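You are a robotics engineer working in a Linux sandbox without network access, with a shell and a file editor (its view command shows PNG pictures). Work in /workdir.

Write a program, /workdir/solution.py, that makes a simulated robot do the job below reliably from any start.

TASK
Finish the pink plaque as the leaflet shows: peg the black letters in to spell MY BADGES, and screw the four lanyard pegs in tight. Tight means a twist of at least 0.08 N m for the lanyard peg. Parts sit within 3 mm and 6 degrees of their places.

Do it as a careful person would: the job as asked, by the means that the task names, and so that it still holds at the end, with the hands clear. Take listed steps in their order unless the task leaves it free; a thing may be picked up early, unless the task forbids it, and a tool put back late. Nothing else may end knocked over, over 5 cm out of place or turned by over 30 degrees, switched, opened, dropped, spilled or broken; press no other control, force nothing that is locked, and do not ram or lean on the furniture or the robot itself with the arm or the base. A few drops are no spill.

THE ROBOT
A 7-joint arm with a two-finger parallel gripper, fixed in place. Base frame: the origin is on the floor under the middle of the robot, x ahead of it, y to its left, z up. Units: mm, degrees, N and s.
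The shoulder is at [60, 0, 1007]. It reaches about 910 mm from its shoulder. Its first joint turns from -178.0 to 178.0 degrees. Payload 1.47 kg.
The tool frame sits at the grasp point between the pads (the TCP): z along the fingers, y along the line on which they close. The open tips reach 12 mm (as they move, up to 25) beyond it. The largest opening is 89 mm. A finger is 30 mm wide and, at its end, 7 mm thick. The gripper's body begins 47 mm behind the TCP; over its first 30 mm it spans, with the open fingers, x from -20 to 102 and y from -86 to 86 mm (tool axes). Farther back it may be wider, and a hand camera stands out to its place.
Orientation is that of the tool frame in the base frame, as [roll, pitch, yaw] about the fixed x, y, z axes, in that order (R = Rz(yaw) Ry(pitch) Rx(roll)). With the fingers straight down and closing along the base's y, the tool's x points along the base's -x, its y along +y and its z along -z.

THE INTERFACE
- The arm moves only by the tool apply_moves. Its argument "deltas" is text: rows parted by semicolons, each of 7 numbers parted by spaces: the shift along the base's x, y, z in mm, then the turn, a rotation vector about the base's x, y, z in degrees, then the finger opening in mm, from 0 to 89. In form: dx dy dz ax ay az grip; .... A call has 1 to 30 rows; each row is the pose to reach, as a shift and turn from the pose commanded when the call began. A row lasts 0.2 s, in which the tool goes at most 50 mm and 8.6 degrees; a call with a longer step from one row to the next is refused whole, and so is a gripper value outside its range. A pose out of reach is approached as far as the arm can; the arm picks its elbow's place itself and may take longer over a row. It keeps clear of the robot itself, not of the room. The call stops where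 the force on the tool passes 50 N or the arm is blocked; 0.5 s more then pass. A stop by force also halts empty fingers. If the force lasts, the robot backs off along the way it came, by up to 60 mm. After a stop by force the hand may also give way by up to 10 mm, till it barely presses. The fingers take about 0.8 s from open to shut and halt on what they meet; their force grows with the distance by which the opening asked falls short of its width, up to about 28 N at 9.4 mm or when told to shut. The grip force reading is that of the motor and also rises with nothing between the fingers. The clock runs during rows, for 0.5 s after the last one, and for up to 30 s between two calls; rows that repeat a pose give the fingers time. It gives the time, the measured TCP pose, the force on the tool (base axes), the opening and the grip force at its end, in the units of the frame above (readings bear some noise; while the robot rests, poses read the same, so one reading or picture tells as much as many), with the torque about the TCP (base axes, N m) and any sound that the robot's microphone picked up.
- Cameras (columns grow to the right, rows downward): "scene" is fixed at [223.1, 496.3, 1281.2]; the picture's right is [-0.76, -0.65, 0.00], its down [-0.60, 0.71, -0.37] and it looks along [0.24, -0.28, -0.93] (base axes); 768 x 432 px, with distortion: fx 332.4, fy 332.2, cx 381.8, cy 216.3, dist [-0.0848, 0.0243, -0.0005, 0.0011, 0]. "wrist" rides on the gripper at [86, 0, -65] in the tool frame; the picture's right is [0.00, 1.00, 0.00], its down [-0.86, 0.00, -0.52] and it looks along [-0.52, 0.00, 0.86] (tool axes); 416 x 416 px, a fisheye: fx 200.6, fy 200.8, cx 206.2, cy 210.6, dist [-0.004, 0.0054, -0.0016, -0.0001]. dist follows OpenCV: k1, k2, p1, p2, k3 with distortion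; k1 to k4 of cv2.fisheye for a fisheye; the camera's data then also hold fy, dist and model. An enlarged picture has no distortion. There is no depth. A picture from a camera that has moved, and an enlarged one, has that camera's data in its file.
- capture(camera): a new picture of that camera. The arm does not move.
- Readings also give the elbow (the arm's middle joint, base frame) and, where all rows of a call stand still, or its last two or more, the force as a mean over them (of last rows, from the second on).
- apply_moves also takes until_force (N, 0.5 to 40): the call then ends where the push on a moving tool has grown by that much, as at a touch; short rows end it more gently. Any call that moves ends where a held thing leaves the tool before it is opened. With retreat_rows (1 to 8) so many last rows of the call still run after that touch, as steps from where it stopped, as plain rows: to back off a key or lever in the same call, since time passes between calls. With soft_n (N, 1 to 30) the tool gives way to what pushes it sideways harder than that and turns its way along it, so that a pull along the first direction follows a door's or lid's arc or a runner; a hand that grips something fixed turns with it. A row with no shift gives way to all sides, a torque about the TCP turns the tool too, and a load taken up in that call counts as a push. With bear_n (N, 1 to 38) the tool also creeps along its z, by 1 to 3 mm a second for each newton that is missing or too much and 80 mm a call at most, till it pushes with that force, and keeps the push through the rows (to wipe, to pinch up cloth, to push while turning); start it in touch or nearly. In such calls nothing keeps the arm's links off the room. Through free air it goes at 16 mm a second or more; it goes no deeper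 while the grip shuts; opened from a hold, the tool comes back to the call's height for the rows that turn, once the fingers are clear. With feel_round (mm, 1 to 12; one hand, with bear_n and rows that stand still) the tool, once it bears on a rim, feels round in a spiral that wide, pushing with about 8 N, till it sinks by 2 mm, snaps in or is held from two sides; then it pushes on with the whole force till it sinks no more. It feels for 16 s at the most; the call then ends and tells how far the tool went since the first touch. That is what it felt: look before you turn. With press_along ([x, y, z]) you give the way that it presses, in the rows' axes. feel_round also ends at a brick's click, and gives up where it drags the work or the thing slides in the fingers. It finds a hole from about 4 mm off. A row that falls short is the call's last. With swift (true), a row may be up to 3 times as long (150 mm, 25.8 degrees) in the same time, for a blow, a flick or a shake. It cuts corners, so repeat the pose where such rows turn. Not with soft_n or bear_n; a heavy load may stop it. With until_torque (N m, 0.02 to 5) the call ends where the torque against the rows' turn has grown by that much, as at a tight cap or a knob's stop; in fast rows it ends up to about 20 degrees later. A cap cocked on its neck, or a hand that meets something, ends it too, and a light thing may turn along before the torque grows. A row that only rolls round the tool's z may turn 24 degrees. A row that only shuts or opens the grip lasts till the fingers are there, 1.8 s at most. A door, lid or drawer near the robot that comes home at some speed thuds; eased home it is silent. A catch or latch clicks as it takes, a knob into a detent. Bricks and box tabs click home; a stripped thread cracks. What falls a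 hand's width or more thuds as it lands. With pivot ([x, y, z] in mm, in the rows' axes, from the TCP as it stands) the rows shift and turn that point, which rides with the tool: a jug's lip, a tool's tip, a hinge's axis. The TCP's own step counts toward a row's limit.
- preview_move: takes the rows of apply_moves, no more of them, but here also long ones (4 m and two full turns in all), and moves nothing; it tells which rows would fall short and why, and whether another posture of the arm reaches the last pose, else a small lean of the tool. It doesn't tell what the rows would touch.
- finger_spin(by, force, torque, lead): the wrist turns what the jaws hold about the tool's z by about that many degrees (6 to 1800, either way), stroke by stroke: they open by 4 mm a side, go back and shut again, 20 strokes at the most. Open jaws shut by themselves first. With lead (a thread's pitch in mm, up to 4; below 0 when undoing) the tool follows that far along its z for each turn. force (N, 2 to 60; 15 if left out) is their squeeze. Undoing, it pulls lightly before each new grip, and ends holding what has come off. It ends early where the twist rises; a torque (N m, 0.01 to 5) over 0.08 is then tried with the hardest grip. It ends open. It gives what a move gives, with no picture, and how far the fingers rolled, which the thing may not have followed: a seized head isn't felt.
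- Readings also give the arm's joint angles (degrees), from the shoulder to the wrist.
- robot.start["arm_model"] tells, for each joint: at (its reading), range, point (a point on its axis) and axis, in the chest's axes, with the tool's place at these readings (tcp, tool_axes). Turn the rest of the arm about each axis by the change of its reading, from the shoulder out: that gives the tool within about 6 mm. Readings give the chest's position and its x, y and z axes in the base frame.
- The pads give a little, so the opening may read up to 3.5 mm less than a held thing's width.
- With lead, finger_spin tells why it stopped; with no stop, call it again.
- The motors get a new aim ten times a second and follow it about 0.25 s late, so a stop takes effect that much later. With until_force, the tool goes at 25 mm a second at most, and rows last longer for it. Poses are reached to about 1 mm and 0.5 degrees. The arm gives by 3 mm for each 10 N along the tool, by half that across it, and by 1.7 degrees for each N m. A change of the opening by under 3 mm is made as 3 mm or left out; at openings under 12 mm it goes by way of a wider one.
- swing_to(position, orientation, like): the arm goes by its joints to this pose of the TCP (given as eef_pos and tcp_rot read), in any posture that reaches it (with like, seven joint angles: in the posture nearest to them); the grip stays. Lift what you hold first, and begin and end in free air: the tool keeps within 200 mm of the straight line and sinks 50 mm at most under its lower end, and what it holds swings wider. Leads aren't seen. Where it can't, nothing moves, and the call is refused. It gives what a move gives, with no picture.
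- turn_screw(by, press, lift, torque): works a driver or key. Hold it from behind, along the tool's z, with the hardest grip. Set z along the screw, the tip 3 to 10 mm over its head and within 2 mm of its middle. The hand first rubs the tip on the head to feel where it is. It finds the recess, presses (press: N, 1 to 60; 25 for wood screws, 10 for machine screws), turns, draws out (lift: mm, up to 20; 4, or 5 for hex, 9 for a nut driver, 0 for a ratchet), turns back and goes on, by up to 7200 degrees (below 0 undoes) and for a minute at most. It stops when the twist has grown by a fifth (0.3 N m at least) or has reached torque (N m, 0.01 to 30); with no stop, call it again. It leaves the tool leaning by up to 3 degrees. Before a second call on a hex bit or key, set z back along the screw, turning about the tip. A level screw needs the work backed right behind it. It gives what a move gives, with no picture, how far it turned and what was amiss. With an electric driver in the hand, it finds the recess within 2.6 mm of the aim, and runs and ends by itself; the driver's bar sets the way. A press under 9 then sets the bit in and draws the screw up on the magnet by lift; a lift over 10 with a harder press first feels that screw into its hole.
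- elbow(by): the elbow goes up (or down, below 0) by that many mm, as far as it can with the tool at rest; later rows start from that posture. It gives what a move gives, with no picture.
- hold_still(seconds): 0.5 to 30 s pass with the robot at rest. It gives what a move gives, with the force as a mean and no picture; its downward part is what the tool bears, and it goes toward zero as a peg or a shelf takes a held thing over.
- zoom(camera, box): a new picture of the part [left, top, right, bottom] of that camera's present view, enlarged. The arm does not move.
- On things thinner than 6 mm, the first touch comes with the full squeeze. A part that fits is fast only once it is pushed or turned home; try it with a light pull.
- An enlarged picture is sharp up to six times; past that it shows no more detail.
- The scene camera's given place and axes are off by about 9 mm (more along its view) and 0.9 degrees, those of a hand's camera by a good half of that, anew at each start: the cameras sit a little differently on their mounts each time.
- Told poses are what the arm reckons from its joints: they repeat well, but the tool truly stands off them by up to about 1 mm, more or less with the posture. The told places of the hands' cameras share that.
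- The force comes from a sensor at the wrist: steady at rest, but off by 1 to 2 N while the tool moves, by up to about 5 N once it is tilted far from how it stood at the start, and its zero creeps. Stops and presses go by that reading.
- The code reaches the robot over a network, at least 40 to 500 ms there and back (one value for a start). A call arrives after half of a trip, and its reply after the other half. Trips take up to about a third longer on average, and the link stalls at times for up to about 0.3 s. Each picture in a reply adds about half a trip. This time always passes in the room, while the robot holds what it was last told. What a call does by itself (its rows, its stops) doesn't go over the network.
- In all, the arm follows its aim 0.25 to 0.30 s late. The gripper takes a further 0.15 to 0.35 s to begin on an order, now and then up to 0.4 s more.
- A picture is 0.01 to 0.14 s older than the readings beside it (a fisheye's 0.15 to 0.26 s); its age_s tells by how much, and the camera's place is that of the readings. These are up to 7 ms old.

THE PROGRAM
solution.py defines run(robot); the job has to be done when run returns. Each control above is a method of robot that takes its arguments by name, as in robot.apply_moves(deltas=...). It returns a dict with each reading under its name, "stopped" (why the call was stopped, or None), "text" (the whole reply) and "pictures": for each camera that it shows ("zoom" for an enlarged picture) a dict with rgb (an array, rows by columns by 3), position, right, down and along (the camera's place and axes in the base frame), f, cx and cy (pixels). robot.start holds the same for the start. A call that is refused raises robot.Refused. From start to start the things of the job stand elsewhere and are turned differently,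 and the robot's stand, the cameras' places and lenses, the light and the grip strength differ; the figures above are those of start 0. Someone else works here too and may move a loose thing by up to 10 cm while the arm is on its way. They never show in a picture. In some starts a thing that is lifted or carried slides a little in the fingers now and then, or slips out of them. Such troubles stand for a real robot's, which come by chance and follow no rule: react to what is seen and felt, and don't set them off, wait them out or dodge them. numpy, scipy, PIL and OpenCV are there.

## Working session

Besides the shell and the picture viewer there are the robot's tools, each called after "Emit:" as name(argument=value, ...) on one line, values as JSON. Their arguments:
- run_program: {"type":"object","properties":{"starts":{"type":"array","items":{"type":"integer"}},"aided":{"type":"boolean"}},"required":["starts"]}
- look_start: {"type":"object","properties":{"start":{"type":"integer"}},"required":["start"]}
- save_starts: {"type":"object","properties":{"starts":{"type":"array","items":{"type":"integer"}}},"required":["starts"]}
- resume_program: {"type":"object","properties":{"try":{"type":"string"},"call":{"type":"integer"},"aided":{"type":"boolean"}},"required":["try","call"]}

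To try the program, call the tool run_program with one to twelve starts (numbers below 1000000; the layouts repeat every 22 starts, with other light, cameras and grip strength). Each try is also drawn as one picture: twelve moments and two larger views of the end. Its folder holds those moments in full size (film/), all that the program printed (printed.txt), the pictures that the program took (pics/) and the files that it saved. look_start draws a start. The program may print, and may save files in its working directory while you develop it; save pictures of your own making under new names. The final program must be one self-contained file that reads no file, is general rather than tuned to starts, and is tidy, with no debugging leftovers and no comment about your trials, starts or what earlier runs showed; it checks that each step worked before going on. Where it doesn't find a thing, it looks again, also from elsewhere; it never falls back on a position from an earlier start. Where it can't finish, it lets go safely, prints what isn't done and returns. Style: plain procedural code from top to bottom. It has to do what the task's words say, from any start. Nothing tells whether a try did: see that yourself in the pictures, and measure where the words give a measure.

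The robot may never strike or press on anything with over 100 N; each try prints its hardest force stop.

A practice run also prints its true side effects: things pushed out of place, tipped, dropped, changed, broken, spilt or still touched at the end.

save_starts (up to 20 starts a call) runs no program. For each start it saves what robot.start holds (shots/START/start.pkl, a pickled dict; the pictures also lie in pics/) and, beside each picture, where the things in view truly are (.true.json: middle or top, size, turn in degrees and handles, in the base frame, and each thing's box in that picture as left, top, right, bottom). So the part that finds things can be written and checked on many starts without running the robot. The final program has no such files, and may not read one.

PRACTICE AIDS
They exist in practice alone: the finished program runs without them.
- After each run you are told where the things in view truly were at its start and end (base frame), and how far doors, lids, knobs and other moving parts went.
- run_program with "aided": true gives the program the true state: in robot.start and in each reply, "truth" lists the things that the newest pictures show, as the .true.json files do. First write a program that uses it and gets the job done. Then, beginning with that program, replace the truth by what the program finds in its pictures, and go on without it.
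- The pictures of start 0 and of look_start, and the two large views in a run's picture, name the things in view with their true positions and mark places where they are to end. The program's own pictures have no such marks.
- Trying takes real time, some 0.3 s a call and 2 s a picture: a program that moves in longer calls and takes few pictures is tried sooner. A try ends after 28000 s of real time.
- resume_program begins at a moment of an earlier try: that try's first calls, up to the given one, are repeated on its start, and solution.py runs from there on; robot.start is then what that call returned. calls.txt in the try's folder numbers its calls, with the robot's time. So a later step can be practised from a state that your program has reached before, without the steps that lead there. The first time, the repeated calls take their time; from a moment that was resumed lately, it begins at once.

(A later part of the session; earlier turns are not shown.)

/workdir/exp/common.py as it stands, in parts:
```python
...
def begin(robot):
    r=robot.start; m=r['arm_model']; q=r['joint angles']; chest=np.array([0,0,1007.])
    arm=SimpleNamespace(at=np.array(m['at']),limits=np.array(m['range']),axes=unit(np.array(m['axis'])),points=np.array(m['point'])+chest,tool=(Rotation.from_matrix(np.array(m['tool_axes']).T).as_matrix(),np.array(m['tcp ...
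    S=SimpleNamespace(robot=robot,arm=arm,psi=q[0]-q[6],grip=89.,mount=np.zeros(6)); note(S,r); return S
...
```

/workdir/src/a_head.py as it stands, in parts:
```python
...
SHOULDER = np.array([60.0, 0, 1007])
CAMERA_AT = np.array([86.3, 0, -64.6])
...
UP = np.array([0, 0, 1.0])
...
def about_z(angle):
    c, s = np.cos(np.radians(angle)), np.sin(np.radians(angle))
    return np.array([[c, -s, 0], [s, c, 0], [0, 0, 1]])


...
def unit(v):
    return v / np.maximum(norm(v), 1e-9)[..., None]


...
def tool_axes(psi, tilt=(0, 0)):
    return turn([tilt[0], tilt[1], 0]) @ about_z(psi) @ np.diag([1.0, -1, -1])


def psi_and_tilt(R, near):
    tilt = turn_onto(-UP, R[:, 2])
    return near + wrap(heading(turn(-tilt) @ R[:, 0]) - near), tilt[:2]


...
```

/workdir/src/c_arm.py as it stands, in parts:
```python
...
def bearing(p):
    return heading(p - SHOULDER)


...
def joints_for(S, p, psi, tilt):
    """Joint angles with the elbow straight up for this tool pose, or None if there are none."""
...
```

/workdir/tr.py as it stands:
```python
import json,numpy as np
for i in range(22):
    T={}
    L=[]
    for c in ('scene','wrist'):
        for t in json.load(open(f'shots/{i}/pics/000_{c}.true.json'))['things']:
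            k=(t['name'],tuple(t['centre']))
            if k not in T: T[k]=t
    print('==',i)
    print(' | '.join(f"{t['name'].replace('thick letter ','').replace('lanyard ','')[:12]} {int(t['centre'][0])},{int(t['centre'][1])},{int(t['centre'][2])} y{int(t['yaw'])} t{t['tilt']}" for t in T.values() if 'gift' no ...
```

```bash
cd /workdir; cat src/c_arm.py src/d_see.py
```

```text
# ---------------------------------------------------------------- moving the arm


def bearing(p):
    return heading(p - SHOULDER)


def stretch(R, p):
    """The distance from shoulder to wrist at this tool pose; the arm is straight at 649."""
    d = p - 247 * R[..., 2] - SHOULDER
    along = (d * R[..., 2]).sum(-1)
    return np.hypot(along, np.sqrt(np.maximum((d * d).sum(-1) - along ** 2, 0)) - 76)


def joints_for(S, p, psi, tilt):
    """Joint angles with the elbow straight up for this tool pose, or None if there are none."""
    arm, R = S.arm, tool_axes(psi, tilt)
    if not 250 < stretch(R, p) < 642:
        return None
    wrist = p - 247 * R[:, 2]
    side = bearing(wrist)
    lean = np.degrees(np.arcsin(R[:2, 2] @ unit((wrist - SHOULDER)[:2])))
    q = np.array([side, 25, 0, 100, 0, 55 - lean, side - psi])
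    for _ in range(40):
        frame, axes, points = (np.eye(3), np.zeros(3)), [], []
        for axis, point, angle in zip(arm.axes, arm.points, q - arm.at):
            axes.append(frame[0] @ axis)
            points.append(to_world(frame, point))
            spin = turn(axis * angle)
            frame = compose(frame, (spin, point - spin @ point))
        now = compose(frame, arm.tool)
        error = np.concatenate([(p - now[1]) / 5, turn_of(R @ now[0].T)])
        if norm(error) < 0.05:
            return q if np.all((q > arm.limits[:, 0] + 6) & (q < arm.limits[:, 1] - 6)) else None
        J = np.hstack([np.cross(axes, now[1] - np.array(points)) * np.pi / 900, axes]).T
        J[:, 2] = 0
        step = J.T @ np.linalg.solve(J @ J.T + 1e-3 * np.eye(6), error)
        q = q + step * min(1, 25 / abs(step).max())
    return None


def note(S, reply):
    S.reply = reply
    S.p = np.array(reply["eef_pos"], float)
    S.R = Rotation.from_euler("xyz", reply["tcp_rot"], degrees=True).as_matrix()
    S.psi, S.tilt = psi_and_tilt(S.R, S.psi)
    S.force = np.array(reply["ft_force"], float)
    return reply


def send(S, rows, **options):
    """Runs rows of (shift, turn) with the present grip."""
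    text = ";".join(" ".join(f"{v:.3f}" for v in (*shift, *spin, S.grip)) for shift, spin in rows)
    return note(S, S.robot.apply_moves(deltas=text, **options))


def rest(S, rows=3):
    return send(S, rows * [(np.zeros(3), np.zeros(3))])


def set_grip(S, opening):
    S.grip = float(np.clip(opening, 0, 89))
    return rest(S, 4)


def glide(S, p, R=None, step=25.0, settle=3, **options):
    """A short straight move."""
    shift, spin = p - S.p, np.zeros(3) if R is None else turn_of(R @ S.R.T)
    n = int(np.clip(np.ceil(max(norm(shift) / step, norm(spin) / 6)), 1, 30 - settle))
    return send(S, [(shift * min(k / n, 1), spin * min(k / n, 1)) for k in range(1, n + settle + 1)], **options)


def swing(S, p, psi, tilt):
    q = joints_for(S, p, psi, tilt)
    if q is None:
        raise Setback("a pose is out of reach")
    angles = Rotation.from_matrix(tool_axes(psi, tilt)).as_euler("xyz", degrees=True)
    reply = S.robot.swing_to(position=p.tolist(), orientation=angles.tolist(), like=q.tolist())
    S.psi = psi
    return note(S, reply)


# ---------------------------------------------------------------- pictures


def mount_camera(S, view):
    """Sets a wrist view's true pose from the tool's pose and the measured mounting."""
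    R, p = view.tool
    view.pose = R @ CAMERA_AXES @ turn(S.mount[3:]), p + R @ (CAMERA_AT + S.mount[:3])
    return view


def make_view(picture):
    rgb = np.asarray(picture["rgb"], np.float32)
    axes = np.array([picture["right"], picture["down"], picture["along"]], float).T
    # Wood and pink paint score high in `warm`; the black parts score low even where they shine.
    warm = cv2.GaussianBlur(rgb[..., 0] - 0.7 * rgb[..., 1:].min(2), (0, 0), 0.7)
    return SimpleNamespace(rgb=rgb, grey=rgb @ np.float32([0.3, 0.59, 0.11]),
                           warm=warm / max(np.percentile(warm, 85), 30), f=float(picture["f"]),
                           centre=np.array([picture["cx"], picture["cy"]], float),
                           pose=(Rotation.from_matrix(axes).as_matrix(), np.array(picture["position"], float)),
                           tool=None, opening=None)


def look(S, target, radius):
    """An enlarged wrist picture of a ball round the target."""
    lens = S.robot.start["pictures"]["wrist"]
    d = to_local(mount_camera(S, SimpleNamespace(tool=(S.R, S.p))).pose, target)
    pixel = (lens["cx"], lens["cy"]) + lens["f"] * np.arctan2(norm(d[:2]), d[2]) * unit(d[:2])
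    size = np.array(lens["rgb"].shape[1::-1])
    half = np.clip(lens["f"] * np.arctan(radius / norm(d)) * 1.1, size[0] / 12, size[0] / 3)
    pixel = np.clip(pixel, half + 15, size - half - 15)
    reply = S.robot.zoom(camera="wrist", box=[*(pixel - half).tolist(), *(pixel + half).tolist()])
    view = make_view(reply["pictures"]["zoom"])
    view.tool, view.opening = (view.pose[0] @ CAMERA_AXES.T, S.p), S.reply["width"]
    return mount_camera(S, view)


def project(view, X):
    Y = to_local(view.pose, X)
    return Y[..., :2] / np.maximum(Y[..., 2:], 1e-3) * view.f + view.centre


def onto_plane(view, pixels, z):
    R, eye = view.pose
    d = np.column_stack([(pixels - view.centre) / view.f, np.ones(len(pixels))]) @ R.T
    return eye + d * ((z - eye[2]) / np.minimum(d[:, 2], -1e-3))[:, None]


def sample(image, pixels):
    pixels = np.clip(pixels, -9, 9999).astype(np.float32)
    return cv2.remap(image, pixels[..., 0], pixels[..., 1], cv2.INTER_LINEAR, borderMode=cv2.BORDER_REPLICATE)


def in_sight(view, X):
    """Whether points lie inside the picture and not in line with the fingers."""
    pixels = project(view, X)
    seen = np.all((pixels > 2) & (pixels < np.array(view.grey.shape[::-1]) - 3), axis=-1)
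    if view.tool is None:
        return seen
    if not hasattr(view, "fingers"):
        view.fingers = np.zeros(view.grey.shape, np.uint8)
        for box in hand_boxes(view.opening)[:7] + [[-1.2] * 3, [1.2] * 3]:
            corners = project(view, to_world(view.tool, np.stack(np.meshgrid(*box.T), -1).reshape(-1, 3)))
            cv2.fillConvexPoly(view.fingers, cv2.convexHull(np.int32(np.clip(corners, -1e5, 1e5))), 1)
    cell = np.clip(pixels, 0, np.array(view.grey.shape[::-1]) - 1).astype(int)
    return seen & (view.fingers[cell[..., 1], cell[..., 0]] == 0)


def plan_grid(centre, half, cell):
    """A level square grid of points round a centre."""
    g = np.arange(-half, half + cell / 2, cell)
    x, y = np.meshgrid(g, g)
    return np.stack([x, y, 0 * x], -1) + centre


# ---------------------------------------------------------------- fitting shapes to pictures


def edge_offsets(view, X, out, reach):
    """How far outward of each point the picture turns from black to background, and if it does."""
    pixel = norm(X.mean(0) - view.pose[1]) / view.f
    step = max(reach / 14, pixel / 2)
    k = max(2, int(round(1.6 * pixel / step)))
    n = int(np.ceil(reach / step)) + k
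    s = np.arange(-n, n + 1) * step
    pixels = project(view, X[:, None] + s[:, None] * out[:, None])
    warm, grey = sample(view.warm, pixels), sample(view.grey, pixels)
    inner, outer = warm[:, :-2 * k], warm[:, 2 * k:]
    rise = np.log((grey[:, 2 * k:] + 12) / (grey[:, :-2 * k] + 12))
    edge = (inner < 0.42) & (outer > 0.17) & (outer > 1.4 * inner + 0.05) & (rise > 0.3)
    strength = np.where(edge, np.minimum(rise, 1.2) * (1 - 0.6 * abs(s[k:-k]) / s[-k - 1]), 0)
    around = strength.argmax(1)[:, None] + np.arange(-k, 3 * k)
    around = np.clip(around, 0, len(s) - 2)
    slope = np.take_along_axis(np.diff(grey ** 1.6, axis=1), around, 1)
    slope = np.maximum(slope - 0.35 * slope.max(1, keepdims=True), 0) + 1e-9
    return (slope * (s[around] + step / 2)).sum(1) / slope.sum(1), edge.any(1)


def fit_shape(shape, pose, views, reaches=(5, 4, 3, 2, 1.5, 1, 0.7, 0.7), every=1):
    """Draws the shape's outline onto the edges in the views.

    Returns the pose and the share of the outline that then lies on an edge."""
    share = 0.0
    for reach in reaches:
        rows, offsets, close, total = [], [], 0, 0
        for view in views:
            X, out = outline(shape, to_local(pose, view.pose[1]), every)
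            seen = in_sight(view, to_world(pose, X)) & in_sight(view, to_world(pose, X + reach * out))
            if seen.sum() < 8:
                continue
            X, out = X[seen], out[seen]
            offset, found = edge_offsets(view, to_world(pose, X), out @ pose[0].T, reach)
            rows.append(np.hstack([out, np.cross(X - shape.middle, out) / 25])[found])
            offsets.append(offset[found])
            close += (found & (abs(offset) < 0.15 + 0.5 * norm(pose[1] - view.pose[1]) / view.f)).sum()
            total += len(X)
        if sum(map(len, offsets)) < 15:
            return pose, 0.0
        J, e, x = np.vstack(rows), np.concatenate(offsets), np.zeros(6)
        for _ in range(4):
            w = 1 / (1 + ((e - J @ x) / (0.25 * reach)) ** 2)
            x = np.linalg.solve((J.T * w) @ J + (0.002 * reach ** 2 * w.sum() / 4 + 0.01) * np.eye(6), J.T @ (w * e))
        spin = turn(np.degrees(x[3:] / 25))
        pose, share = compose(pose, (spin, x[:3] + shape.middle - spin @ shape.middle)), close / total
    return pose, share


# ---------------------------------------------------------------- the plaque


def pinkness(view):
    r, g, b = cv2.GaussianBlur(view.rgb, (0, 0), 0.6).transpose(2, 0, 1)
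    return (r + b - 2 * g) / (r + g + b + 30) * 1.5, (r > 70) & (b > 0.5 * r) & (r > g)


def pink_mask(view):
    level, plausible = pinkness(view)
    return (level > 0.11) & plausible


def find_marks(view, z):
    """Pixels of the holes and brass inserts that the pink face encloses, and which are inserts."""
    level, pink = pinkness(view)[0], pink_mask(view)
    labels, _ = ndimage.label(ndimage.binary_fill_holes(pink) & ~pink)
    pixels, brass = [], []
    for k, box in enumerate(ndimage.find_objects(labels), 1):
        box = tuple(slice(max(s.start - 6, 0), s.stop + 6) for s in box)
        blob, red = labels[box] == k, view.rgb[box][..., 0]
        if not 8 < blob.sum() < 20000:
            continue
        near = ndimage.distance_transform_edt(~blob)
        ring = (near > 3) & (near < 6) & pink[box]
        if ring.sum() < 0.7 * ((near > 3) & (near < 6)).sum():
            continue
        paint = np.median(red[ring])
        is_brass = np.percentile(red[ndimage.binary_erosion(blob) | (blob & (blob.sum() < 30))], 80) > 0.55 * paint
        if is_brass:
            weight = np.clip(2 - 3 * level[box] / np.median(level[box][ring]), 0, 1)
            weight[ndimage.binary_erosion(blob)] = 1
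        else:
            weight = np.clip(2 - 3 * red / paint, 0, 1)
        weight = weight * (near < 3)
        rows, columns = np.nonzero(weight)
        if len(rows) < 6:
            continue
        flat = onto_plane(view, np.column_stack([columns + box[1].start, rows + box[0].start]), z)[:, :2]
        narrow, wide = 4 * np.sqrt(np.maximum(np.linalg.eigvalsh(np.cov(flat.T, aweights=weight[rows, columns])), 0))
        if wide < 1.6 * narrow and (7 < wide < 13 if is_brass else 3.5 < wide < 7.5):
            row, column = ndimage.center_of_mass(weight)
            pixels.append((column + box[1].start, row + box[0].start))
            brass.append(is_brass)
    return np.array(pixels).reshape(-1, 2), np.array(brass, bool)


def level_fit(pattern, points):
    """The level pose that takes the pattern's points nearest to the given ones."""
    a, b = pattern[:, :2] - pattern[:, :2].mean(0), points[:, :2] - points[:, :2].mean(0)
    R = about_z(np.degrees(np.arctan2((a[:, 0] * b[:, 1] - a[:, 1] * b[:, 0]).sum(), (a * b).sum())))
    return R, np.append(points[:, :2].mean(0) - R[:2, :2] @ pattern[:, :2].mean(0), points[:, 2].mean())


def match_pattern(pattern, points, tolerance, accept=lambda pose: True):
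    """The level pose that lays most of the pattern on the points, with the pairs (point, pattern)."""
    best, pairs, score = None, np.zeros((0, 2), int), 0
    tree = cKDTree(pattern[:, :2])
    spans = norm(pattern[:, None, :2] - pattern[:, :2])
    for i, j in zip(*np.triu_indices(len(points), 1)):
        span = norm(points[i, :2] - points[j, :2])
        for a, b in np.argwhere((abs(spans - span) < tolerance + 0.03 * span) & (20 < spans) & (spans < 240)):
            pose = level_fit(pattern[[a, b]], points[[i, j]])
            if not accept(pose):
                continue
            for gate in (2 * tolerance, tolerance):
                d, nearest = tree.query(to_local(pose, points)[:, :2])
                hit = np.flatnonzero(d < gate)
                if len(hit) >= 2:
                    pose = level_fit(pattern[nearest[hit]], points[hit])
            value = (1 - (d[hit] / tolerance) ** 2 / 2).sum()
            if value > score and len(hit) >= 2:
                best, pairs, score = pose, np.column_stack([hit, nearest[hit]]), value
        if len(pairs) >= max(6, 0.7 * len(points)):
            break
    return best, pairs


def calibrate(S, sightings):
    """Finds the camera's mounting and the plaque's pose from marks seen in several views."""
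    R0, t0 = S.plaque
    count = 2 * sum(len(marks) for _, marks, _ in sightings)

    def residuals(x):
        S.mount, S.plaque = x[:6], (about_z(x[9]) @ R0, t0 + x[6:9])
        wobble, errors = x[10:].reshape(-1, 6), []
        for (view, marks, pixels), w in zip(sightings, wobble):
            R, eye = mount_camera(S, view).pose
            view.pose = turn(w[3:]) @ R, eye + w[:3]
            errors.append((project(view, to_world(S.plaque, MARKS[marks])) - pixels).ravel() / 0.15)
        return np.concatenate(errors + [(wobble / np.repeat([0.2, 0.03], 3)).ravel(), x[:6] / np.repeat([8, 1], 3)])

    x, errors = gauss_newton(residuals, np.concatenate([S.mount, np.zeros(4 + 6 * len(sightings))]), count)
    return np.percentile(abs(errors), 80) < 3 and abs(x[10:].reshape(-1, 6)[:, :3]).max() < 1.2
```

```bash
cd /workdir; cat exp/common.py exp/e1.py; cat build.sh core.py dbg.py; cat runs/007_start0/printed.txt | head -60; ls runs runs/007_start0
```

```text
import pickle, time
LOG=[]
_look=look
def look(S,target,radius):
    v=_look(S,target,radius); LOG.append(dict(rgb=v.rgb.astype(np.uint8),f=v.f,centre=v.centre,tool=v.tool,opening=v.opening,target=target,tag=getattr(S,'tag',''),mount=S.mount.copy())); return v
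def begin(robot):
    r=robot.start; m=r['arm_model']; q=r['joint angles']; chest=np.array([0,0,1007.])
    arm=SimpleNamespace(at=np.array(m['at']),limits=np.array(m['range']),axes=unit(np.array(m['axis'])),points=np.array(m['point'])+chest,tool=(Rotation.from_matrix(np.array(m['tool_axes']).T).as_matrix(),np.array(m['tcp'])+chest))
    S=SimpleNamespace(robot=robot,arm=arm,psi=q[0]-q[6],grip=89.,mount=np.zeros(6)); note(S,r); return S
def go(S,p,psi,tilt=(0,0),pr=False):
    p=np.array(p,float); tilt=np.array(tilt,float); p0,s0,t0=S.p,S.psi,S.tilt
    n=int(max(1,np.ceil(norm(p-p0)/150)))
    for k in range(1,n+1):
        c=S.reply['clock']; a=(p0+(p-p0)*k/n,s0+(psi-s0)*k/n,t0+(tilt-t0)*k/n); r=swing(S,*a)
        if pr: print('swing',round(r['clock']-c,1),'s',np.round(S.p-a[0],1),r['joint angles'],np.round(joints_for(S,*a),1),r['stopped'])
    p1=S.p; rest(S,2)
    if pr: print('  settle',np.round(S.p-p1,1))
def eye_to(S,eye,dpsi,pitch=0,pr=False):
    psi=bearing(eye)+dpsi; tilt=(about_z(psi)[:,1]*pitch)[:2]; p=eye-tool_axes(psi,tilt)@CAMERA_AT
    while joints_for(S,p,psi,tilt) is None: p=p-15*unit((p-SHOULDER)*[1,1,0])
    go(S,p,psi,tilt,pr)
def truth(r,name): return [t for t in r['truth'] if name in t['name']]
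def calib(S,pr=False):
    pl=truth(S.robot.start,'badge plaque')[0]; S.plaque=(about_z(pl['yaw']),np.array(pl['centre'])+[0,0,9.]); sg=[]; S.tag='cal'
    glide(S,S.p*[1,1,0]+[0,0,950])
    c=S.plaque[1]; u=S.plaque[0][:,0]*np.sign(S.plaque[0][0,0]); v=np.cross(UP,u)
    for a,b,h,dpsi,pitch in [(-90,-50,200,150,0),(-90,-30,170,80,20),(-60,-20,250,0,-22),(30,-20,170,0,20),(-30,-30,220,-80,-20),(-90,-50,190,-150,0)]:
        eye_to(S,c+a*u+b*v+h*UP,dpsi,pitch,pr); V=look(S,c+(a*.7)*u,110); px,br=find_marks(V,c[2]); X=onto_plane(V,px,c[2])
        pose,pairs=match_pattern(MARKS,X,3.5,lambda p:norm(p[1]-c)<30 and angle_between(p[0][:,0],S.plaque[0][:,0])<10); print((len(px),len(pairs)),end='')
        if len(pairs)>=3: sg.append((V,pairs[:,1],px[pairs[:,0]]))
    print(calibrate(S,sg),np.round(S.mount,2),np.round(S.plaque[1],2))
def say(S,tag):
    r=S.reply; print(tag,np.round(S.p,1).tolist(),'F',r['ft_force'],'T',r['ft_torque'],'w',r['width'],r['grip_force'],r['stopped'],[l for l in r['text'].split('\n') if l.split(':')[0] not in ('clock','eef_pos','tcp_rot','ft_force','ft_torque','width','grip_force','joint angles','elbow','chest position','chest axes')])
def plaque_from(S,V):
    z=S.plaque[1][2]; px,br=find_marks(V,z); X=np.where(br[:,None],onto_plane(V,px,z),onto_plane(V,px,z-.85)); W=to_world(S.plaque,MARKS)
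    d,j=cKDTree(W[:,:2]).query(X[:,:2]); ok=d<3
    pose=level_fit(MARKS[j[ok]],X[ok]); pose[1][2]=z
    print('  marks',j[ok],'shift',np.round((X-W[j])[ok,:2],2).tolist())
    return pose
def run(robot):
  try:
    S=begin(robot); calib(S,True)
    for name,theta,ox,side in (('D',90,7,1),('M',0,8,1),('S',90,0,1)):
        S.tag=name
        th=truth(robot.start,'letter '+name.lower())[0]; sh=SHAPES[name]; R=about_z(th['yaw']); pose=(R,np.array(th['centre'])-[0,0,2]-R@[*sh.middle[:2],0]); c=to_world(pose,sh.middle)
        # grasp in the letter's frame
        d=about_z(theta)[:,0]; lat=np.cross(d,UP); m=abs(sh.rim@lat[:2]-ox*(1 if theta else -1))<15; lo,hi=(sh.rim@d[:2])[m].min(),(sh.rim@d[:2])[m].max(); w=hi-lo
        G=(np.column_stack([-lat,d,-UP]),(lo+hi)/2*d+ox*(1 if theta else -1)*lat+(2.5+fingertip(w))*UP)
        if name=='M': G=(G[0]@about_z(180),G[1])
        T=compose(pose,G); psi,tilt=psi_and_tilt(T[0],bearing(T[1]))
        set_grip(S,89); eye_to(S,c+[0,0,200],psi-bearing(c)); V=[look(S,c,45)]
        go(S,T[1]+[0,0,50],psi,tilt); V.append(look(S,c,45)); pose,q=fit_shape(sh,pose,V); print(name,'w',round(w,1),'fit',q,np.round(pose[1],2),np.round(turn_of(pose[0]),2))
        T=compose(pose,G); set_grip(S,w+12); glide(S,T[1]+[0,0,15],T[0]); glide(S,T[1],T[0],until_force=6); say(S,'down')
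        set_grip(S,0); say(S,'grip'); v=look(S,c,45); p1,q=fit_shape(sh,pose,[v]); print(' after grip',q,np.round(p1[1]-pose[1],2))
        glide(S,S.p+[0,0,12],step=4); say(S,'lift'); glide(S,S.p+[0,0,45])
        H=invert(G); v=look(S,to_world((S.R,S.p),to_world(H,sh.middle)),42); p1,q=fit_shape(sh,compose(v.tool,H),[v]); H1=compose(invert(v.tool),p1); print(' held',q,np.round(H1[1]-H[1],2),np.round(turn_of(H1[0]@H[0].T),2)); H=H1
        seat=compose(S.plaque,(np.eye(3),SEATS[name])); T=compose(seat,invert(H)); psi,tilt=psi_and_tilt(T[0],bearing(T[1]))
        go(S,T[1]+[0,0,55],psi,tilt,True)
        v=look(S,to_world((S.R,S.p),to_world(H,sh.middle)),42); p1,q=fit_shape(sh,compose(v.tool,H),[v]); H1=compose(invert(v.tool),p1); print(' held',q,np.round(H1[1]-H[1],2),np.round(turn_of(H1[0]@H[0].T),2)); H=H1
        v=look(S,seat[1],75); pl=plaque_from(S,v); seat=compose(pl,(np.eye(3),SEATS[name])); T=compose(seat,invert(H))
        glide(S,T[1]+[0,0,12],T[0]); print(' err',np.round(S.p-T[1],2),np.round(turn_of(S.R@T[0].T),2)); glide(S,T[1]+[0,0,10],T[0]);  print(' err',np.round(S.p-T[1],2),np.round(turn_of(S.R@T[0].T),2)); say(S,'hover')
        v=look(S,seat[1],45); p1,q=fit_shape(sh,compose(v.tool,H),[v]); print(' rel',np.round(to_local(seat,p1[1]),2))
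        for k in range(16):
            send(S,3*[(np.array([0,0,-1.5]),np.zeros(3))]); say(S,f' dz {S.p[2]-T[1][2]:.1f}')
            if S.force[2]>35 or S.reply['stopped']: break
        v=look(S,seat[1],45); p1,q=fit_shape(sh,compose(v.tool,H),[v]); print(' rel',q,np.round(to_local(seat,p1[1]),2))
        set_grip(S,w+10); say(S,'open'); glide(S,S.p+[0,0,60]); set_grip(S,89); v=look(S,seat[1],60); pl=plaque_from(S,v); seat=compose(pl,(np.eye(3),SEATS[name])); p1,q=fit_shape(sh,seat,[v]); print(' rel',q,np.round(to_local(seat,p1[1]),2),np.round(turn_of(seat[0].T@p1[0]),2))
  finally: pickle.dump(LOG,open('log.pkl','wb'))
#!/bin/bash
# usage: build.sh runfile
cd /workdir; cat src/[a-y]_*.py "$@" > solution.py; python3 -m py_compile solution.py && wc -l solution.py
import glob,os
_d=os.path.dirname(os.path.abspath(__file__))
exec(compile(''.join(open(f).read() for f in sorted(glob.glob(_d+'/src/[a-y]_*.py'))),'core_cat','exec'))
from core import *
def overlay(view,items,reach=0.7,scale=1,gamma=0.7):
    im=np.ascontiguousarray((255*(view.rgb/255)**gamma).astype(np.uint8)); im=cv2.resize(im,None,fx=scale,fy=scale,interpolation=cv2.INTER_CUBIC)
    for shape,pose in items:
        X,out=outline(shape,to_local(pose,view.pose[1]))
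        if len(X)==0: continue
        W=to_world(pose,X); seen=in_sight(view,W)&in_sight(view,to_world(pose,X+reach*out))
        off,found=edge_offsets(view,W,out@pose[0].T,reach); tol=0.15+0.5*norm(pose[1]-view.pose[1])/view.f
        for u,s,f,o in zip(project(view,W),seen,found,off):
            col=(0,0,255) if not s else (255,0,0) if not f else (0,255,0) if abs(o)<tol else (255,255,0)
            cv2.circle(im,tuple(int(round((a+.5)*scale-.5)) for a in u),1 if scale>1 else 0,col,-1)
    return im
def sheet(ims,path,cols=4):
    h=max(i.shape[0] for i in ims); w=max(i.shape[1] for i in ims); cols=min(cols,len(ims))
    M=np.zeros((h*((len(ims)+cols-1)//cols),w*cols,3),np.uint8)
    for k,i in enumerate(ims): M[k//cols*h:k//cols*h+i.shape[0],k%cols*w:k%cols*w+i.shape[1]]=i
    cv2.imwrite(path,M[...,::-1])
def vw(S,e):
    v=make_view(e['pic']); v.tool=(v.pose[0]@CAMERA_AXES.T,e['p']); v.opening=e['width']; return mount_camera(S,v)
swing 1.4 s [1.  0.4 0. ] [54.2, -2.9, -0.7, 126.2, 0.1, 57.0, -131.5] [  53.6   -3.3    0.   126.8   -0.    56.5 -131.5] None
swing 1.5 s [ 0.1  0.3 -0.7] [48.3, 19.9, -2.4, 100.4, 1.0, 60.0, -144.6] [  46.2   19.7    0.   100.6   -0.    59.8 -143.9] None
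swing 1.8 s [-0.2 -0.3  0. ] [41.9, 49.6, -0.7, 55.7, 0.5, 74.9, -153.8] [  41.6   49.6    0.    55.7   -0.    74.7 -153.6] None
  settle [-0.1  0.1  0.1]
(14, 14)swing 2.8 s [-0.6  0.2 -0. ] [41.7, 34.1, 1.1, 82.4, -22.2, 67.7, -73.1] [ 42.5  34.3   0.   82.  -21.5  67.8 -73.7] None
  settle [0.4 0.  0. ]
(6, 6)swing 2.5 s [-0.7 -0.  -0.6] [44.5, 11.5, -2.0, 119.7, 0.6, 26.9, -0.1] [ 42.4  11.5   0.  119.5   0.   26.9  -0. ] None
  settle [ 1.2 -0.1  0.9]
(13, 13)swing 2.4 s [-0.2  0.1 -0. ] [34.4, 34.7, 0.0, 78.2, 0.2, 86.9, -0.2] [34.4 34.9  0.  78.  -0.  87.1 -0. ] None
  settle [0.  0.  0.2]
(7, 7)swing 3.2 s [-0.3  0.5  0.2] [52.4, 34.1, -0.9, 84.1, -21.7, 64.2, 101.9] [ 51.6  34.1   0.   84.2 -22.3  64.2 102.2] None
  settle [ 0.  -0.3 -0.2]
(12, 12)swing 2.2 s [ 0.3  0.2 -0.3] [49.7, 50.1, -1.7, 56.4, 1.3, 73.6, 153.3] [ 48.8  49.8   0.   57.   -0.   73.2 153.6] None
  settle [-0.2 -0.1  0.3]
(11, 11)True [ 0.21  1.37  2.58 -0.14  0.    0.03] [587.43 401.16 759.18]
D w 51.6 fit 0.9817767653758542 [565.85 216.67 756.71] [ -0.22   0.7  -38.05]
down [571.5, 212.9, 781.7] F [0.0, -0.2, -0.3] T [0.02, 0.0, 0.0] w 64.0 0.0 None ['mean force: [0.0, -0.1, -0.38]', "joints allow a turn about the tool's z of: [330.0, -90.0]"]
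grip [571.6, 212.9, 781.8] F [0.0, -0.1, -0.3] T [0.0, 0.01, 0.0] w 51.5 28.0 None ['mean force: [0.01, -0.13, -0.3]', "joints allow a turn about the tool's z of: [330.0, -90.0]"]
 after grip 0.7722007722007722 [ 0.79  0.02 -0.67]
lift [571.6, 212.7, 793.7] F [-0.5, 0.1, -0.4] T [-0.02, -0.08, 0.0] w 51.5 27.7 None ['mean force: [-0.5, -0.02, -0.44]', "joints allow a turn about the tool's z of: [330.0, -90.0]"]
 held 0.9961389961389961 [-1.03  0.22  0.92] [-0.58 -0.55  0.03]
swing 1.6 s [ 0.2  0.1 -0. ] [27.9, 37.5, 1.4, 85.4, -0.8, 58.1, -108.6] [  28.8   37.3    0.    85.6    0.5   57.9 -109.3] None
swing 1.5 s [-0.6 -0.1 -1.3] [33.0, 55.8, 1.9, 53.9, -1.2, 70.9, -99.9] [  33.9   56.2    0.    53.     0.5   71.5 -100.4] None
  settle [0.2 0.  1.5]
 held 0.9961538461538462 [-0.   -0.02 -0.01] [-0.02 -0.01 -0.03]
  marks [ 6  7  8 18  9] shift [[0.04, 0.09], [0.08, 0.17], [0.06, 0.18], [0.0, 0.17], [0.04, 0.12]]
 err [ 0.22 -0.05 12.05] [-0.11  0.03 -0.3 ]
 err [ 0.22 -0.05  9.85] [-0.11  0.03  0.2 ]
hover [635.8, 389.1, 794.7] F [-0.3, 0.1, -0.4] T [-0.02, -0.05, 0.0] w 51.5 27.8 None ['mean force: [-0.21, 0.04, -0.52]', "joints allow a turn about the tool's z of: [290.0, -80.0]"]
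 rel [0.19 0.1  9.85]
 dz 8.7 [635.8, 389.2, 793.5] F [-0.4, 0.3, -0.5] T [-0.06, -0.05, 0.01] w 51.5 27.7 None ['mean force: [-0.25, 0.33, -0.49]', "joints allow a turn about the tool's z of: [290.0, -80.0]"]
 dz 6.4 [635.9, 389.2, 791.2] F [-0.8, 0.1, -0.4] T [-0.03, -0.12, 0.0] w 51.5 27.7 None ['mean force: [-0.68, 0.13, -0.38]', "joints allow a turn about the tool's z of: [290.0, -80.0]"]
 dz 5.2 [635.9, 389.2, 790.0] F [-0.4, 0.1, -0.6] T [-0.02, -0.06, 0.0] w 51.5 27.6 None ['mean force: [-0.5, 0.04, -0.56]', "joints allow a turn about the tool's z of: [290.0, -80.0]"]
 dz 3.3 [636.2, 389.1, 788.1] F [0.2, 0.3, -0.1] T [-0.05, 0.03, 0.0] w 51.5 27.3 None ['mean force: [0.1, 0.26, -0.26]', "joints allow a turn about the tool's z of: [290.0, -80.0]"]
 dz 2.6 [636.2, 389.0, 787.4] F [0.0, 0.2, -0.4] T [-0.05, 0.01, 0.01] w 51.5 27.3 None ['mean force: [0.07, 0.17, -0.4]', "joints allow a turn about the tool's z of: [290.0, -80.0]"]
 dz 0.5 [636.1, 389.3, 785.3] F [0.1, 0.1, -0.4] T [-0.02, 0.01, 0.01] w 51.5 28.5 None ['mean force: [0.04, 0.2, -0.35]', "joints allow a turn about the tool's z of: [290.0, -80.0]"]
 dz 0.3 [636.1, 389.3, 785.1] F [-0.1, 0.0, 1.3] T [-0.07, 0.08, 0.01] w 51.5 27.7 None ['mean force: [-0.12, 0.01, 0.85]', "joints allow a turn about the tool's z of: [290.0, -80.0]"]
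 dz 0.3 [636.2, 389.3, 785.1] F [-0.2, -0.1, 2.5] T [-0.07, 0.08, 0.01] w 51.5 27.7 None ['mean force: [-0.67, -0.46, 3.07]', "joints allow a turn about the tool's z of: [290.0, -80.0]"]
 dz 0.2 [636.2, 389.3, 785.0] F [-2.1, -1.5, 6.2] T [-0.15, 0.26, -0.05] w 51.5 28.0 None ['mean force: [-2.03, -1.4, 5.75]', "joints allow a turn about the tool's z of: [290.0, -80.0]"]
 dz 0.2 [636.4, 389.4, 785.0] F [-2.3, -1.4, 7.0] T [-0.14, 0.07, -0.05] w 51.5 27.4 None ['mean force: [-2.48, -1.64, 6.98]', "joints allow a turn about the tool's z of: [290.0, -80.0]"]
 dz 0.1 [636.5, 389.5, 784.9] F [-1.1, -0.8, 8.6] T [-0.09, 0.24, -0.05] w 51.5 27.6 None ['mean force: [-1.41, -0.83, 8.74]', "joints allow a turn about the tool's z of: [290.0, -80.0]"]
 dz -0.0 [636.6, 389.4, 784.8] F [-2.1, -1.2, 9.4] T [-0.19, 0.26, -0.01] w 51.5 28.0 None ['mean force: [-3.24, -2.13, 10.48]', "joints allow a turn about the tool's z of: [290.0, -80.0]"]
 dz -0.2 [636.7, 389.5, 784.6] F [-5.2, -3.5, 12.9] T [-0.11, 0.16, -0.06] w 51.5 27.4 None ['mean force: [-4.2, -2.79, 11.9]', "joints allow a turn about the tool's z of: [290.0, -80.0]"]
 dz -0.3 [636.7, 389.5, 784.5] F [-6.0, -4.1, 15.0] T [-0.17, 0.31, 0.0] w 51.5 27.6 None ['mean force: [-5.87, -3.93, 14.71]', "joints allow a turn about the tool's z of: [290.0, -80.0]"]
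 dz -0.4 [636.7, 389.5, 784.4] F [-7.2, -4.9, 16.4] T [-0.13, 0.18, 0.01] w 51.5 27.4 None ['mean force: [-6.7, -4.49, 16.14]', "joints allow a turn about the tool's z of: [290.0, -80.0]"]
 dz -0.5 [636.7, 389.5, 784.3] F [-8.1, -5.4, 18.8] T [-0.18, 0.27, -0.02] w 51.5 28.0 None ['mean force: [-8.1, -5.44, 18.68]', "joints allow a turn about the tool's z of: [290.0, -80.0]"]
 rel 0.8260869565217391 [0.51 1.02 0.23]
open [636.7, 389.4, 784.4] F [0.2, 0.1, -0.1] T [-0.03, 0.03, 0.0] w 61.7 0.0 None ['mean force: [0.21, 0.15, -0.08]', "joints allow a turn about the tool's z of: [290.0, -80.0]"]
  marks [ 6  7 18 11 12] shift [[0.68, 0.29], [0.68, 0.38], [0.73, 0.45], [0.62, 0.62], [0.58, 0.69]]
 rel 0.9760191846522782 [0.33 0.38 0.17] [-0.04  0.32  0.05]
runs:
003_start1
004_start0
005_start0
006_start16
006_start2
006_start3
007_start0

runs/007_start0:
pics
printed.txt
solution.py
```

```bash
cd /workdir; cat > /tmp/h.py <<'EOF'
import sys; sys.path.insert(0,'/workdir')
from core import *
import pickle,json
st=pickle.load(open('shots/0/start.pkl','rb'))
exec(open('exp/common.py').read())
robot=SimpleNamespace(start=st); S=begin(robot)
tr=json.load(open(glob.glob('shots/0/pics/*scene.true.json')[0])) if False else None
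import glob
f=glob.glob('shots/0/**/*scene.true.json',recursive=True)[0]; tr=json.load(open(f)); tr=tr if isinstance(tr,list) else tr.get('things',tr)
th=[t for t in tr if 'letter m' in t['name']][0]; print(th)
R=about_z(th['yaw']); c=np.array(th['centre'])
d=np.array([1.,0,0]); lat=np.cross(d,UP); G=np.column_stack([-lat,d,-UP])@about_z(180)
psi,tilt=psi_and_tilt(R@G,bearing(c)); print(psi,bearing(c),psi-bearing(c))
eye=c+[0,0,200]; p=eye-tool_axes(psi,(0,0))@CAMERA_AT
for k in range(0,60,6): print(k,joints_for(S,p-15*k*unit((p-SHOULDER)*[1,1,0]),psi,(0,0)))
print(st['arm_model'])
EOF
timeout 100 python3 /tmp/h.py; python3 tr.py | head -40
```

```text
{'name': 'thick letter m', 'centre': [422.0, 363.0, 758.0], 'size': [52.0, 52.0, 20.0], 'yaw': -51.0, 'tilt': 0, 'foot_top_z': [748.0, 768.0], 'box': [323, 196, 356, 227]}
219.0 45.07902861128015 173.92097138871986
0 None
6 None
12 None
18 None
24 None
30 None
36 None
42 None
48 None
54 None
{'at': [65.62, -27.83, 0.26, 138.63, 0.15, 69.24, -114.19], 'range': [[-175.0, 175.0], [-116.0, 118.0], [-175.0, 175.0], [-3.0, 181.0], [-175.0, 175.0], [-95.0, 178.0], [-175.0, 175.0]], 'point': [[60.0, 0.0, 0.0], [60.0, 0.0, 0.0], [3.5, -124.6, 259.1], [22.5, -82.2, 283.6], [164.8, 235.0, 234.4], [164.8, 235.0, 234.4], [195.9, 304.3, 137.4]], 'axis': [[0.0, 0.0, 1.0], [-0.9108, 0.4128, 0.0], [-0.1927, -0.4252, 0.8844], [-0.9125, 0.4091, -0.0021], [0.3832, 0.8527, -0.3551], [-0.9121, 0.41, 0.0003], [-0.0006, -0.0005, -1.0]], 'slides': [False, False, False, False, False, False, False], 'tcp': [195.8, 304.2, -12.4], 'tool_axes': [[-1.0, 0.0002, 0.0006], [0.0002, 1.0, -0.0005], [-0.0006, -0.0005, -1.0]]}
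== 0
pink badge p 587,401,750 y-46 t0 | m 422,363,758 y-51 t0 | y 440,261,752 y162 t17 | b 308,590,747 y-47 t15 | a 844,203,749 y117 t13 | d 576,209,758 y-38 t0 | g 266,437,753 y-135 t12 | e 364,315,750 y-9 t0 | s 371,414,758 y-31 t0 | peg 642,50,751 y-96 t82 | peg 576,77,751 y-117 t82 | peg 705,-13,751 y-111 t82 | peg 752,17,751 y-132 t81 | drying strip 447,337,748 y-45 t0
== 1
pink badge p 591,352,750 y-46 t0 | m 395,328,758 y-52 t0 | y 497,223,758 y-56 t0 | b 340,258,747 y-73 t15 | a 537,39,749 y-159 t13 | d 546,172,758 y-39 t0 | g 177,500,751 y-131 t21 | e 437,169,750 y130 t0 | s 274,361,750 y-119 t0 | peg 685,65,751 y-40 t82 | peg 636,-43,751 y-54 t82 | peg 780,-6,751 y-179 t82 | peg 826,77,751 y-67 t82 | drying strip 420,302,748 y-46 t0 | little name  252,641,749 y39 t0
== 2
pink badge p 538,353,750 y138 t0 | m 351,292,758 y-51 t0 | y 455,189,758 y-55 t0 | b 240,575,747 y68 t15 | a 558,86,758 y-58 t0 | d 505,138,758 y-38 t0 | g 137,496,750 y-154 t0 | e 355,191,750 y-58 t18 | s 238,302,750 y13 t0 | peg 410,119,751 y-157 t82 | peg 699,51,751 y-107 t82 | peg 805,149,751 y-45 t82 | peg 521,28,751 y-84 t82 | drying strip 377,267,748 y-45 t0 | drying block 639,5,748 y-45 t0
== 3
pink badge p 617,358,750 y-44 t0 | m 353,261,750 y-65 t0 | y 457,154,749 y-5 t14 | b 335,405,758 y-56 t0 | a 650,99,758 y-57 t0 | d 815,102,748 y-144 t13 | g 154,524,750 y-111 t0 | e 491,252,758 y-33 t0 | s 412,606,750 y-84 t0 | peg 624,5,751 y-95 t82 | peg 558,53,751 y43 t82 | peg 722,-15,772 y-45 t0 | peg 757,21,772 y-45 t0 | drying strip 466,277,748 y-44 t0 | plaque leafl 747,520,873 y-46 t0
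== 4
pink badge p 506,277,750 y-42 t0 | m 351,221,758 y-51 t0 | y 455,118,758 y-55 t0 | b 247,326,758 y-57 t0 | a 791,67,749 y64 t13 | d 505,68,758 y-38 t0 | g 114,455,750 y-63 t0 | e 349,126,750 y40 t0 | s 253,232,749 y-89 t28 | peg 703,-82,751 y78 t82 | peg 397,65,751 y63 t82 | peg 456,-9,751 y-134 t82 | peg 524,-57,751 y76 t82 | drying strip 377,196,748 y-45 t0 | little name  181,571,749 y39 t0
== 5
pink badge p 549,420,750 y-45 t0 | m 387,328,758 y-51 t0 | y 490,224,758 y-55 t0 | b 222,408,753 y116 t27 | a 593,121,758 y-58 t0 | d 550,48,748 y-78 t13 | g 282,628,750 y79 t0 | e 437,277,758 y-34 t0 | s 313,284,750 y-150 t0 | peg 639,41,772 y-45 t0 | peg 726,134,751 y77 t82 | peg 801,144,751 y4 t82 | peg 594,1,751 y58 t82 | drying block 674,41,748 y-45 t0 | drying strip 412,302,748 y-45 t0
== 6
pink badge p 517,344,750 y-49 t0 | m 351,292,758 y-51 t0 | y 455,189,758 y-55 t0 | b 208,547,747 y-151 t15 | a 558,86,758 y-58 t0 | d 505,138,758 y-38 t0 | g 108,523,750 y13 t0 | e 273,268,750 y72 t0 | s 216,356,751 y37 t29 | peg 807,163,751 y-18 t82 | peg 390,132,751 y-101 t82 | peg 708,91,751 y78 t82 | peg 530,19,751 y64 t82 | drying block 639,5,748 y-45 t0 | drying strip 377,267,748 y-45 t0
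== 7
pink badge p 557,329,750 y-46 t0 | m 387,257,758 y-51 t0 | y 467,71,749 y-65 t14 | b 381,165,747 y36 t15 | a 593,50,758 y-58 t0 | d 540,103,758 y-38 t0 | g 169,482,750 y83 t0 | e 352,359,753 y-151 t28 | s 257,275,750 y118 t0 | peg 504,23,751 y-175 t82 | peg 577,-50,751 y180 t82 | peg 765,77,751 y-117 t82 | peg 539,-10,751 y-175 t82 | drying block 674,-30,748 y-45 t0 | drying strip 412,231,748 y-45 t0
== 8
pink badge p 591,301,750 y-48 t0 | m 387,257,758 y-51 t0 | y 490,153,758 y-55 t0 | b 129,485,747 y33 t15 | a 394,134,749 y-142 t13 | d 459,84,748 y-59 t13 | g 152,397,750 y-107 t0 | e 346,189,750 y-60 t0 | s 255,506,750 y127 t0 | peg 661,31,751 y-24 t82 | peg 516,24,751 y-37 t82 | peg 786,28,751 y-20 t82 | peg 695,-53,772 y-49 t0 | drying strip 412,231,748 y-45 t0 | plaque leafl 744,469,873 y-51 t0 | little name  217,606,749 y39 t0
== 9
pink badge p 505,274,750 y-46 t0 | m 351,221,758 y-51 t0 | y 455,118,758 y-55 t0 | b 127,442,747 y-86 t15 | a 558,15,758 y-58 t0 | d 505,68,758 y-38 t0 | g 315,571,750 y101 t0 | e 393,75,750 y23 t0 | s 306,170,750 y52 t0 | peg 786,78,751 y-97 t82 | peg 633,-132,751 y-51 t82 | peg 542,-98,751 y-168 t82 | peg 467,-11,751 y-68 t82 | drying strip 377,196,748 y-45 t0 | drying block 648,-56,748 y-43 t0
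== 10
pink badge p 565,351,750 y-45 t0 | m 351,292,758 y-51 t0 | y 422,154,755 y65 t16 | b 130,526,747 y-81 t15 | a 538,40,755 y36 t18 | d 462,76,748 y-139 t13 | g 113,438,750 y-38 t0 | e 336,195,750 y148 t0 | s 270,575,750 y-170 t0 | peg 735,76,751 y158 t82 | peg 587,-75,751 y-107 t82 | peg 555,-19,751 y-168 t82 | peg 709,32,751 y159 t82 | drying strip 377,267,748 y-45 t0 | little name  181,641,749 y39 t0
== 11
pink badge p 522,518,750 y-44 t0 | m 387,398,758 y-51 t0 | y 490,295,758 y-55 t0 | b 205,647,747 y129 t15 | a 593,192,758 y-58 t0 | d 540,244,758 y-38 t0 | g 395,277,750 y27 t0 | e 314,363,750 y27 t0 | s 266,604,750 y45 t0 | peg 481,185,751 y-127 t82 | peg 438,228,751 y-152 t82 | peg 757,141,751 y-112 t82 | peg 611,133,751 y21 t82 | drying strip 412,373,748 y-45 t0
== 12
pink badge p 535,359,750 y-46 t0 | m 316,328,758 y-51 t0 | y 411,283,758 y-159 t1 | b 96,546,747 y53 t15 | a 372,147,748 y-129 t14 | d 470,174,758 y-38 t0 | g 132,423,750 y-119 t0 | e 324,235,754 y-56 t10 | s 180,352,750 y115 t0 | peg 725,76,751 y-65 t82 | peg 566,-48,751 y-71 t82 | peg 424,108,751 y-152 t82 | peg 652,7,751 y-96 t82 | drying block 603,41,748 y-45 t0
== 13
pink badge p 410,465,750 y-41 t0 | m 316,328,758 y-51 t0 | y 455,57,748 y-140 t17 | b 212,432,758 y-57 t0 | a 522,121,758 y-58 t0 | d 702,260,748 y31 t13 | g 84,580,750 y-106 t0 | e 366,277,758 y-34 t0 | s 236,322,750 y-135 t0 | peg 626,127,751 y136 t82 | peg 590,169,751 y137 t82 | peg 642,-35,750 y-51 t78 | peg 689,95,751 y58 t82 | drying strip 341,302,748 y-45 t0 | drying block 603,41,748 y-45 t0
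== 14
pink badge p 449,526,750 y-44 t0 | m 245,469,758 y-51 t0 | y 349,238,749 y-93 t14 | b 288,318,747 y-141 t15 | a 452,262,758 y-58 t0 | d 187,423,748 y2 t13 | g 17,683,750 y95 t0 | e 296,418,758 y-34 t0 | s 216,811,750 y-34 t0 | peg 684,281,751 y-158 t82 | peg 567,236,751 y27 t82 | peg 526,78,751 y-55 t81 | peg 634,259,751 y78 t82 | drying strip 271,443,748 y-45 t0 | drying block 532,182,748 y-45 t0
== 15
pink badge p 555,459,750 y-50 t0 | m 294,390,750 y116 t0 | y 467,192,748 y-160 t19 | b 374,318,747 y40 t15 | a 593,192,758 y-58 t0 | d 769,161,748 y-103 t13 | g 269,689,750 y72 t0 | e 437,347,758 y-34 t0 | s 136,578,750 y110 t0 | peg 568,76,751 y-129 t82 | peg 732,78,751 y78 t82 | peg 419,243,751 y-122 t82 | peg 650,46,751 y176 t82 | drying strip 412,373,748 y-45 t0 | drying block 674,111,748 y-45 t0
== 16
pink badge p 529,418,750 y-43 t0 | m 351,363,758 y-51 t0 | y 365,236,749 y144 t14 | b 95,577,747 y87 t15 | a 558,156,758 y-58 t0 | d 447,189,753 y-47 t24 | g 314,647,750 y-67 t0 | e 402,312,758 y-34 t0 | s 300,414,758 y-31 t0 | peg 724,66,751 y-40 t82 | peg 517,95,751 y72 t82 | peg 738,160,751 y-77 t82 | peg 638,14,751 y26 t82 | drying strip 377,337,748 y-45 t0
== 17
pink badge p 572,353,750 y-42 t0 | m 288,320,750 y-152 t0 | y 546,59,749 y-49 t14 | b 318,397,758 y-57 t0 | a 589,13,749 y-126 t13 | d 576,138,758 y-38 t0 | g 173,533,750 y129 t0 | e 445,171,750 y-133 t0 | s 336,591,750 y173 t0 | peg 674,5,772 y-45 t0 | peg 659,-40,751 y-46 t82 | peg 728,-70,751 y-71 t82 | peg 797,125,751 y-113 t82 | drying block 709,5,748 y-45 t0 | drying strip 447,267,748 y-45 t0
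== 18
pink badge p 403,388,750 y-47 t0 | m 201,261,750 y35 t0 | y 354,225,758 y-54 t0 | b 173,603,747 y-140 t15 | a 428,53,749 y57 t13 | d 357,115,748 y-41 t13 | g 105,397,752 y115 t24 | e 262,199,750 y-147 t0 | s 198,378,758 y-30 t0 | peg 568,-37,751 y71 t84 | peg 492,-49,751 y-65 t82 | peg 691,101,751 y-48 t82 | peg 722,196,751 y-58 t82 | little name  76,677,749 y39 t0
== 19
pink badge p 397,449,750 y-46 t0 | m 198,350,750 y147 t0 | y 301,235,749 y127 t14 | b 118,528,758 y-56 t0 | a 432,220,758 y-57 t0 | d 378,273,758 y-37 t0 | g 22,601,753 y-124 t26 | e 251,295,750 y-120 t0 | s 87,457,750 y129 t0 | peg 734,280,751 y56 t82 | peg 438,79,751 y-167 t82 | peg 553,18,750 y-48 t79 | peg 377,167,751 y-116 t82 | drying strip 249,400,748 y-44 t0Exception ignored on flushing sys.stdout:
BrokenPipeError: [Errno 32] Broken pipe
```

View /workdir/start0/pics/000_scene.png

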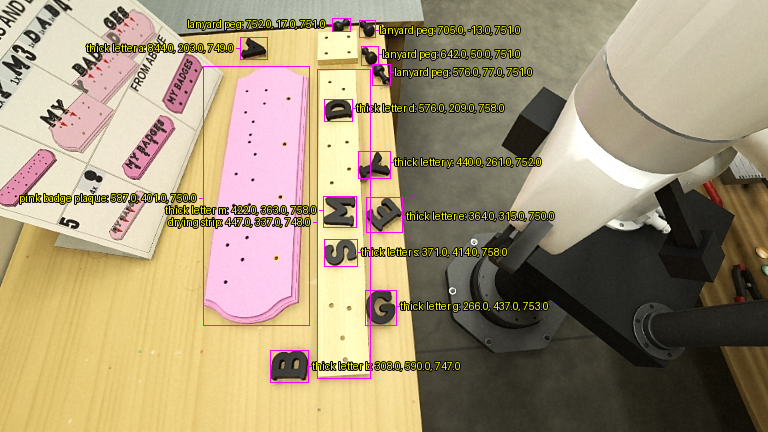

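```bash
cd /workdir; ls runs/007_start0/pics | head -50; python3 tr.py 2>/dev/null | tail -4; python3 m.py runs/007_start0/pics/*zoom*.png -c 5 -s 300 -o v/m.png; cat m.py
```

```text
000_scene.json
000_scene.png
000_wrist.json
000_wrist.png
007_zoom.json
007_zoom.png
010_zoom.json
010_zoom.png
014_zoom.json
014_zoom.png
018_zoom.json
018_zoom.png
022_zoom.json
022_zoom.png
025_zoom.json
025_zoom.png
033_zoom.json
033_zoom.png
037_zoom.json
037_zoom.png
043_zoom.json
043_zoom.png
047_zoom.json
047_zoom.png
052_zoom.json
052_zoom.png
053_zoom.json
053_zoom.png
056_zoom.json
056_zoom.png
077_zoom.json
077_zoom.png
082_zoom.json
082_zoom.png
== 20
pink badge p 584,326,750 y-45 t0 | m 387,257,758 y-51 t0 | y 444,89,749 y-44 t14 | b 316,529,747 y-153 t15 | a 807,96,749 y133 t13 | d 472,43,748 y46 t13 | g 123,452,750 y101 t0 | e 367,164,750 y27 t0 | s 300,233,750 y-111 t0 | peg 569,-51,751 y-82 t82 | peg 683,3,772 y-45 t0 | peg 683,-68,772 y-45 t0 | peg 743,-63,751 y-68 t82 | drying strip 412,231,748 y-45 t0 | plaque leafl 713,505,873 y-50 t0 | little name  217,606,749 y39 t0
== 21
pink badge p 506,465,750 y-44 t0 | m 445,173,750 y-117 t0 | y 461,308,758 y-56 t0 | b 115,520,747 y-109 t15 | a 728,239,749 y-153 t13 | d 511,256,758 y-39 t0 | g 164,459,750 y65 t0 | e 522,106,750 y69 t0 | s 272,371,750 y-98 t0 | peg 731,112,751 y63 t82 | peg 628,148,751 y103 t82 | peg 707,49,751 y-27 t82 | peg 549,18,749 y-109 t73 | drying strip 384,386,748 y-46 t0 | plaque leafl 677,609,873 y-50 t0 | drying block 639,76,748 y-45 t0
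import sys,glob
from PIL import Image, ImageDraw
def mont(files,out,cols=3,size=None,rot=0):
    ims=[]
    for f in files:
        im=Image.open(f).convert('RGB')
        if rot: im=im.rotate(rot)
        if size: im=im.resize((size,int(size*im.size[1]/im.size[0])),Image.LANCZOS)
        ImageDraw.Draw(im).text((3,3),f.split('/')[-1][:-4],fill=(255,0,0)); ims.append(im)
    w=max(i.size[0] for i in ims);h=max(i.size[1] for i in ims)
    M=Image.new('RGB',(w*min(cols,len(ims)),h*((len(ims)+cols-1)//cols)))
    for k,i in enumerate(ims): M.paste(i,(k%cols*w,k//cols*h))
    M.save(out)
if __name__=='__main__':
    import argparse
    a=argparse.ArgumentParser(); a.add_argument('files',nargs='+'); a.add_argument('-o',default='v/m.png'); a.add_argument('-c',type=int,default=3); a.add_argument('-s',type=int); a.add_argument('-r',type=int,default=0)
    a=a.parse_args(); mont(a.files,a.o,a.c,a.s,a.r)
```

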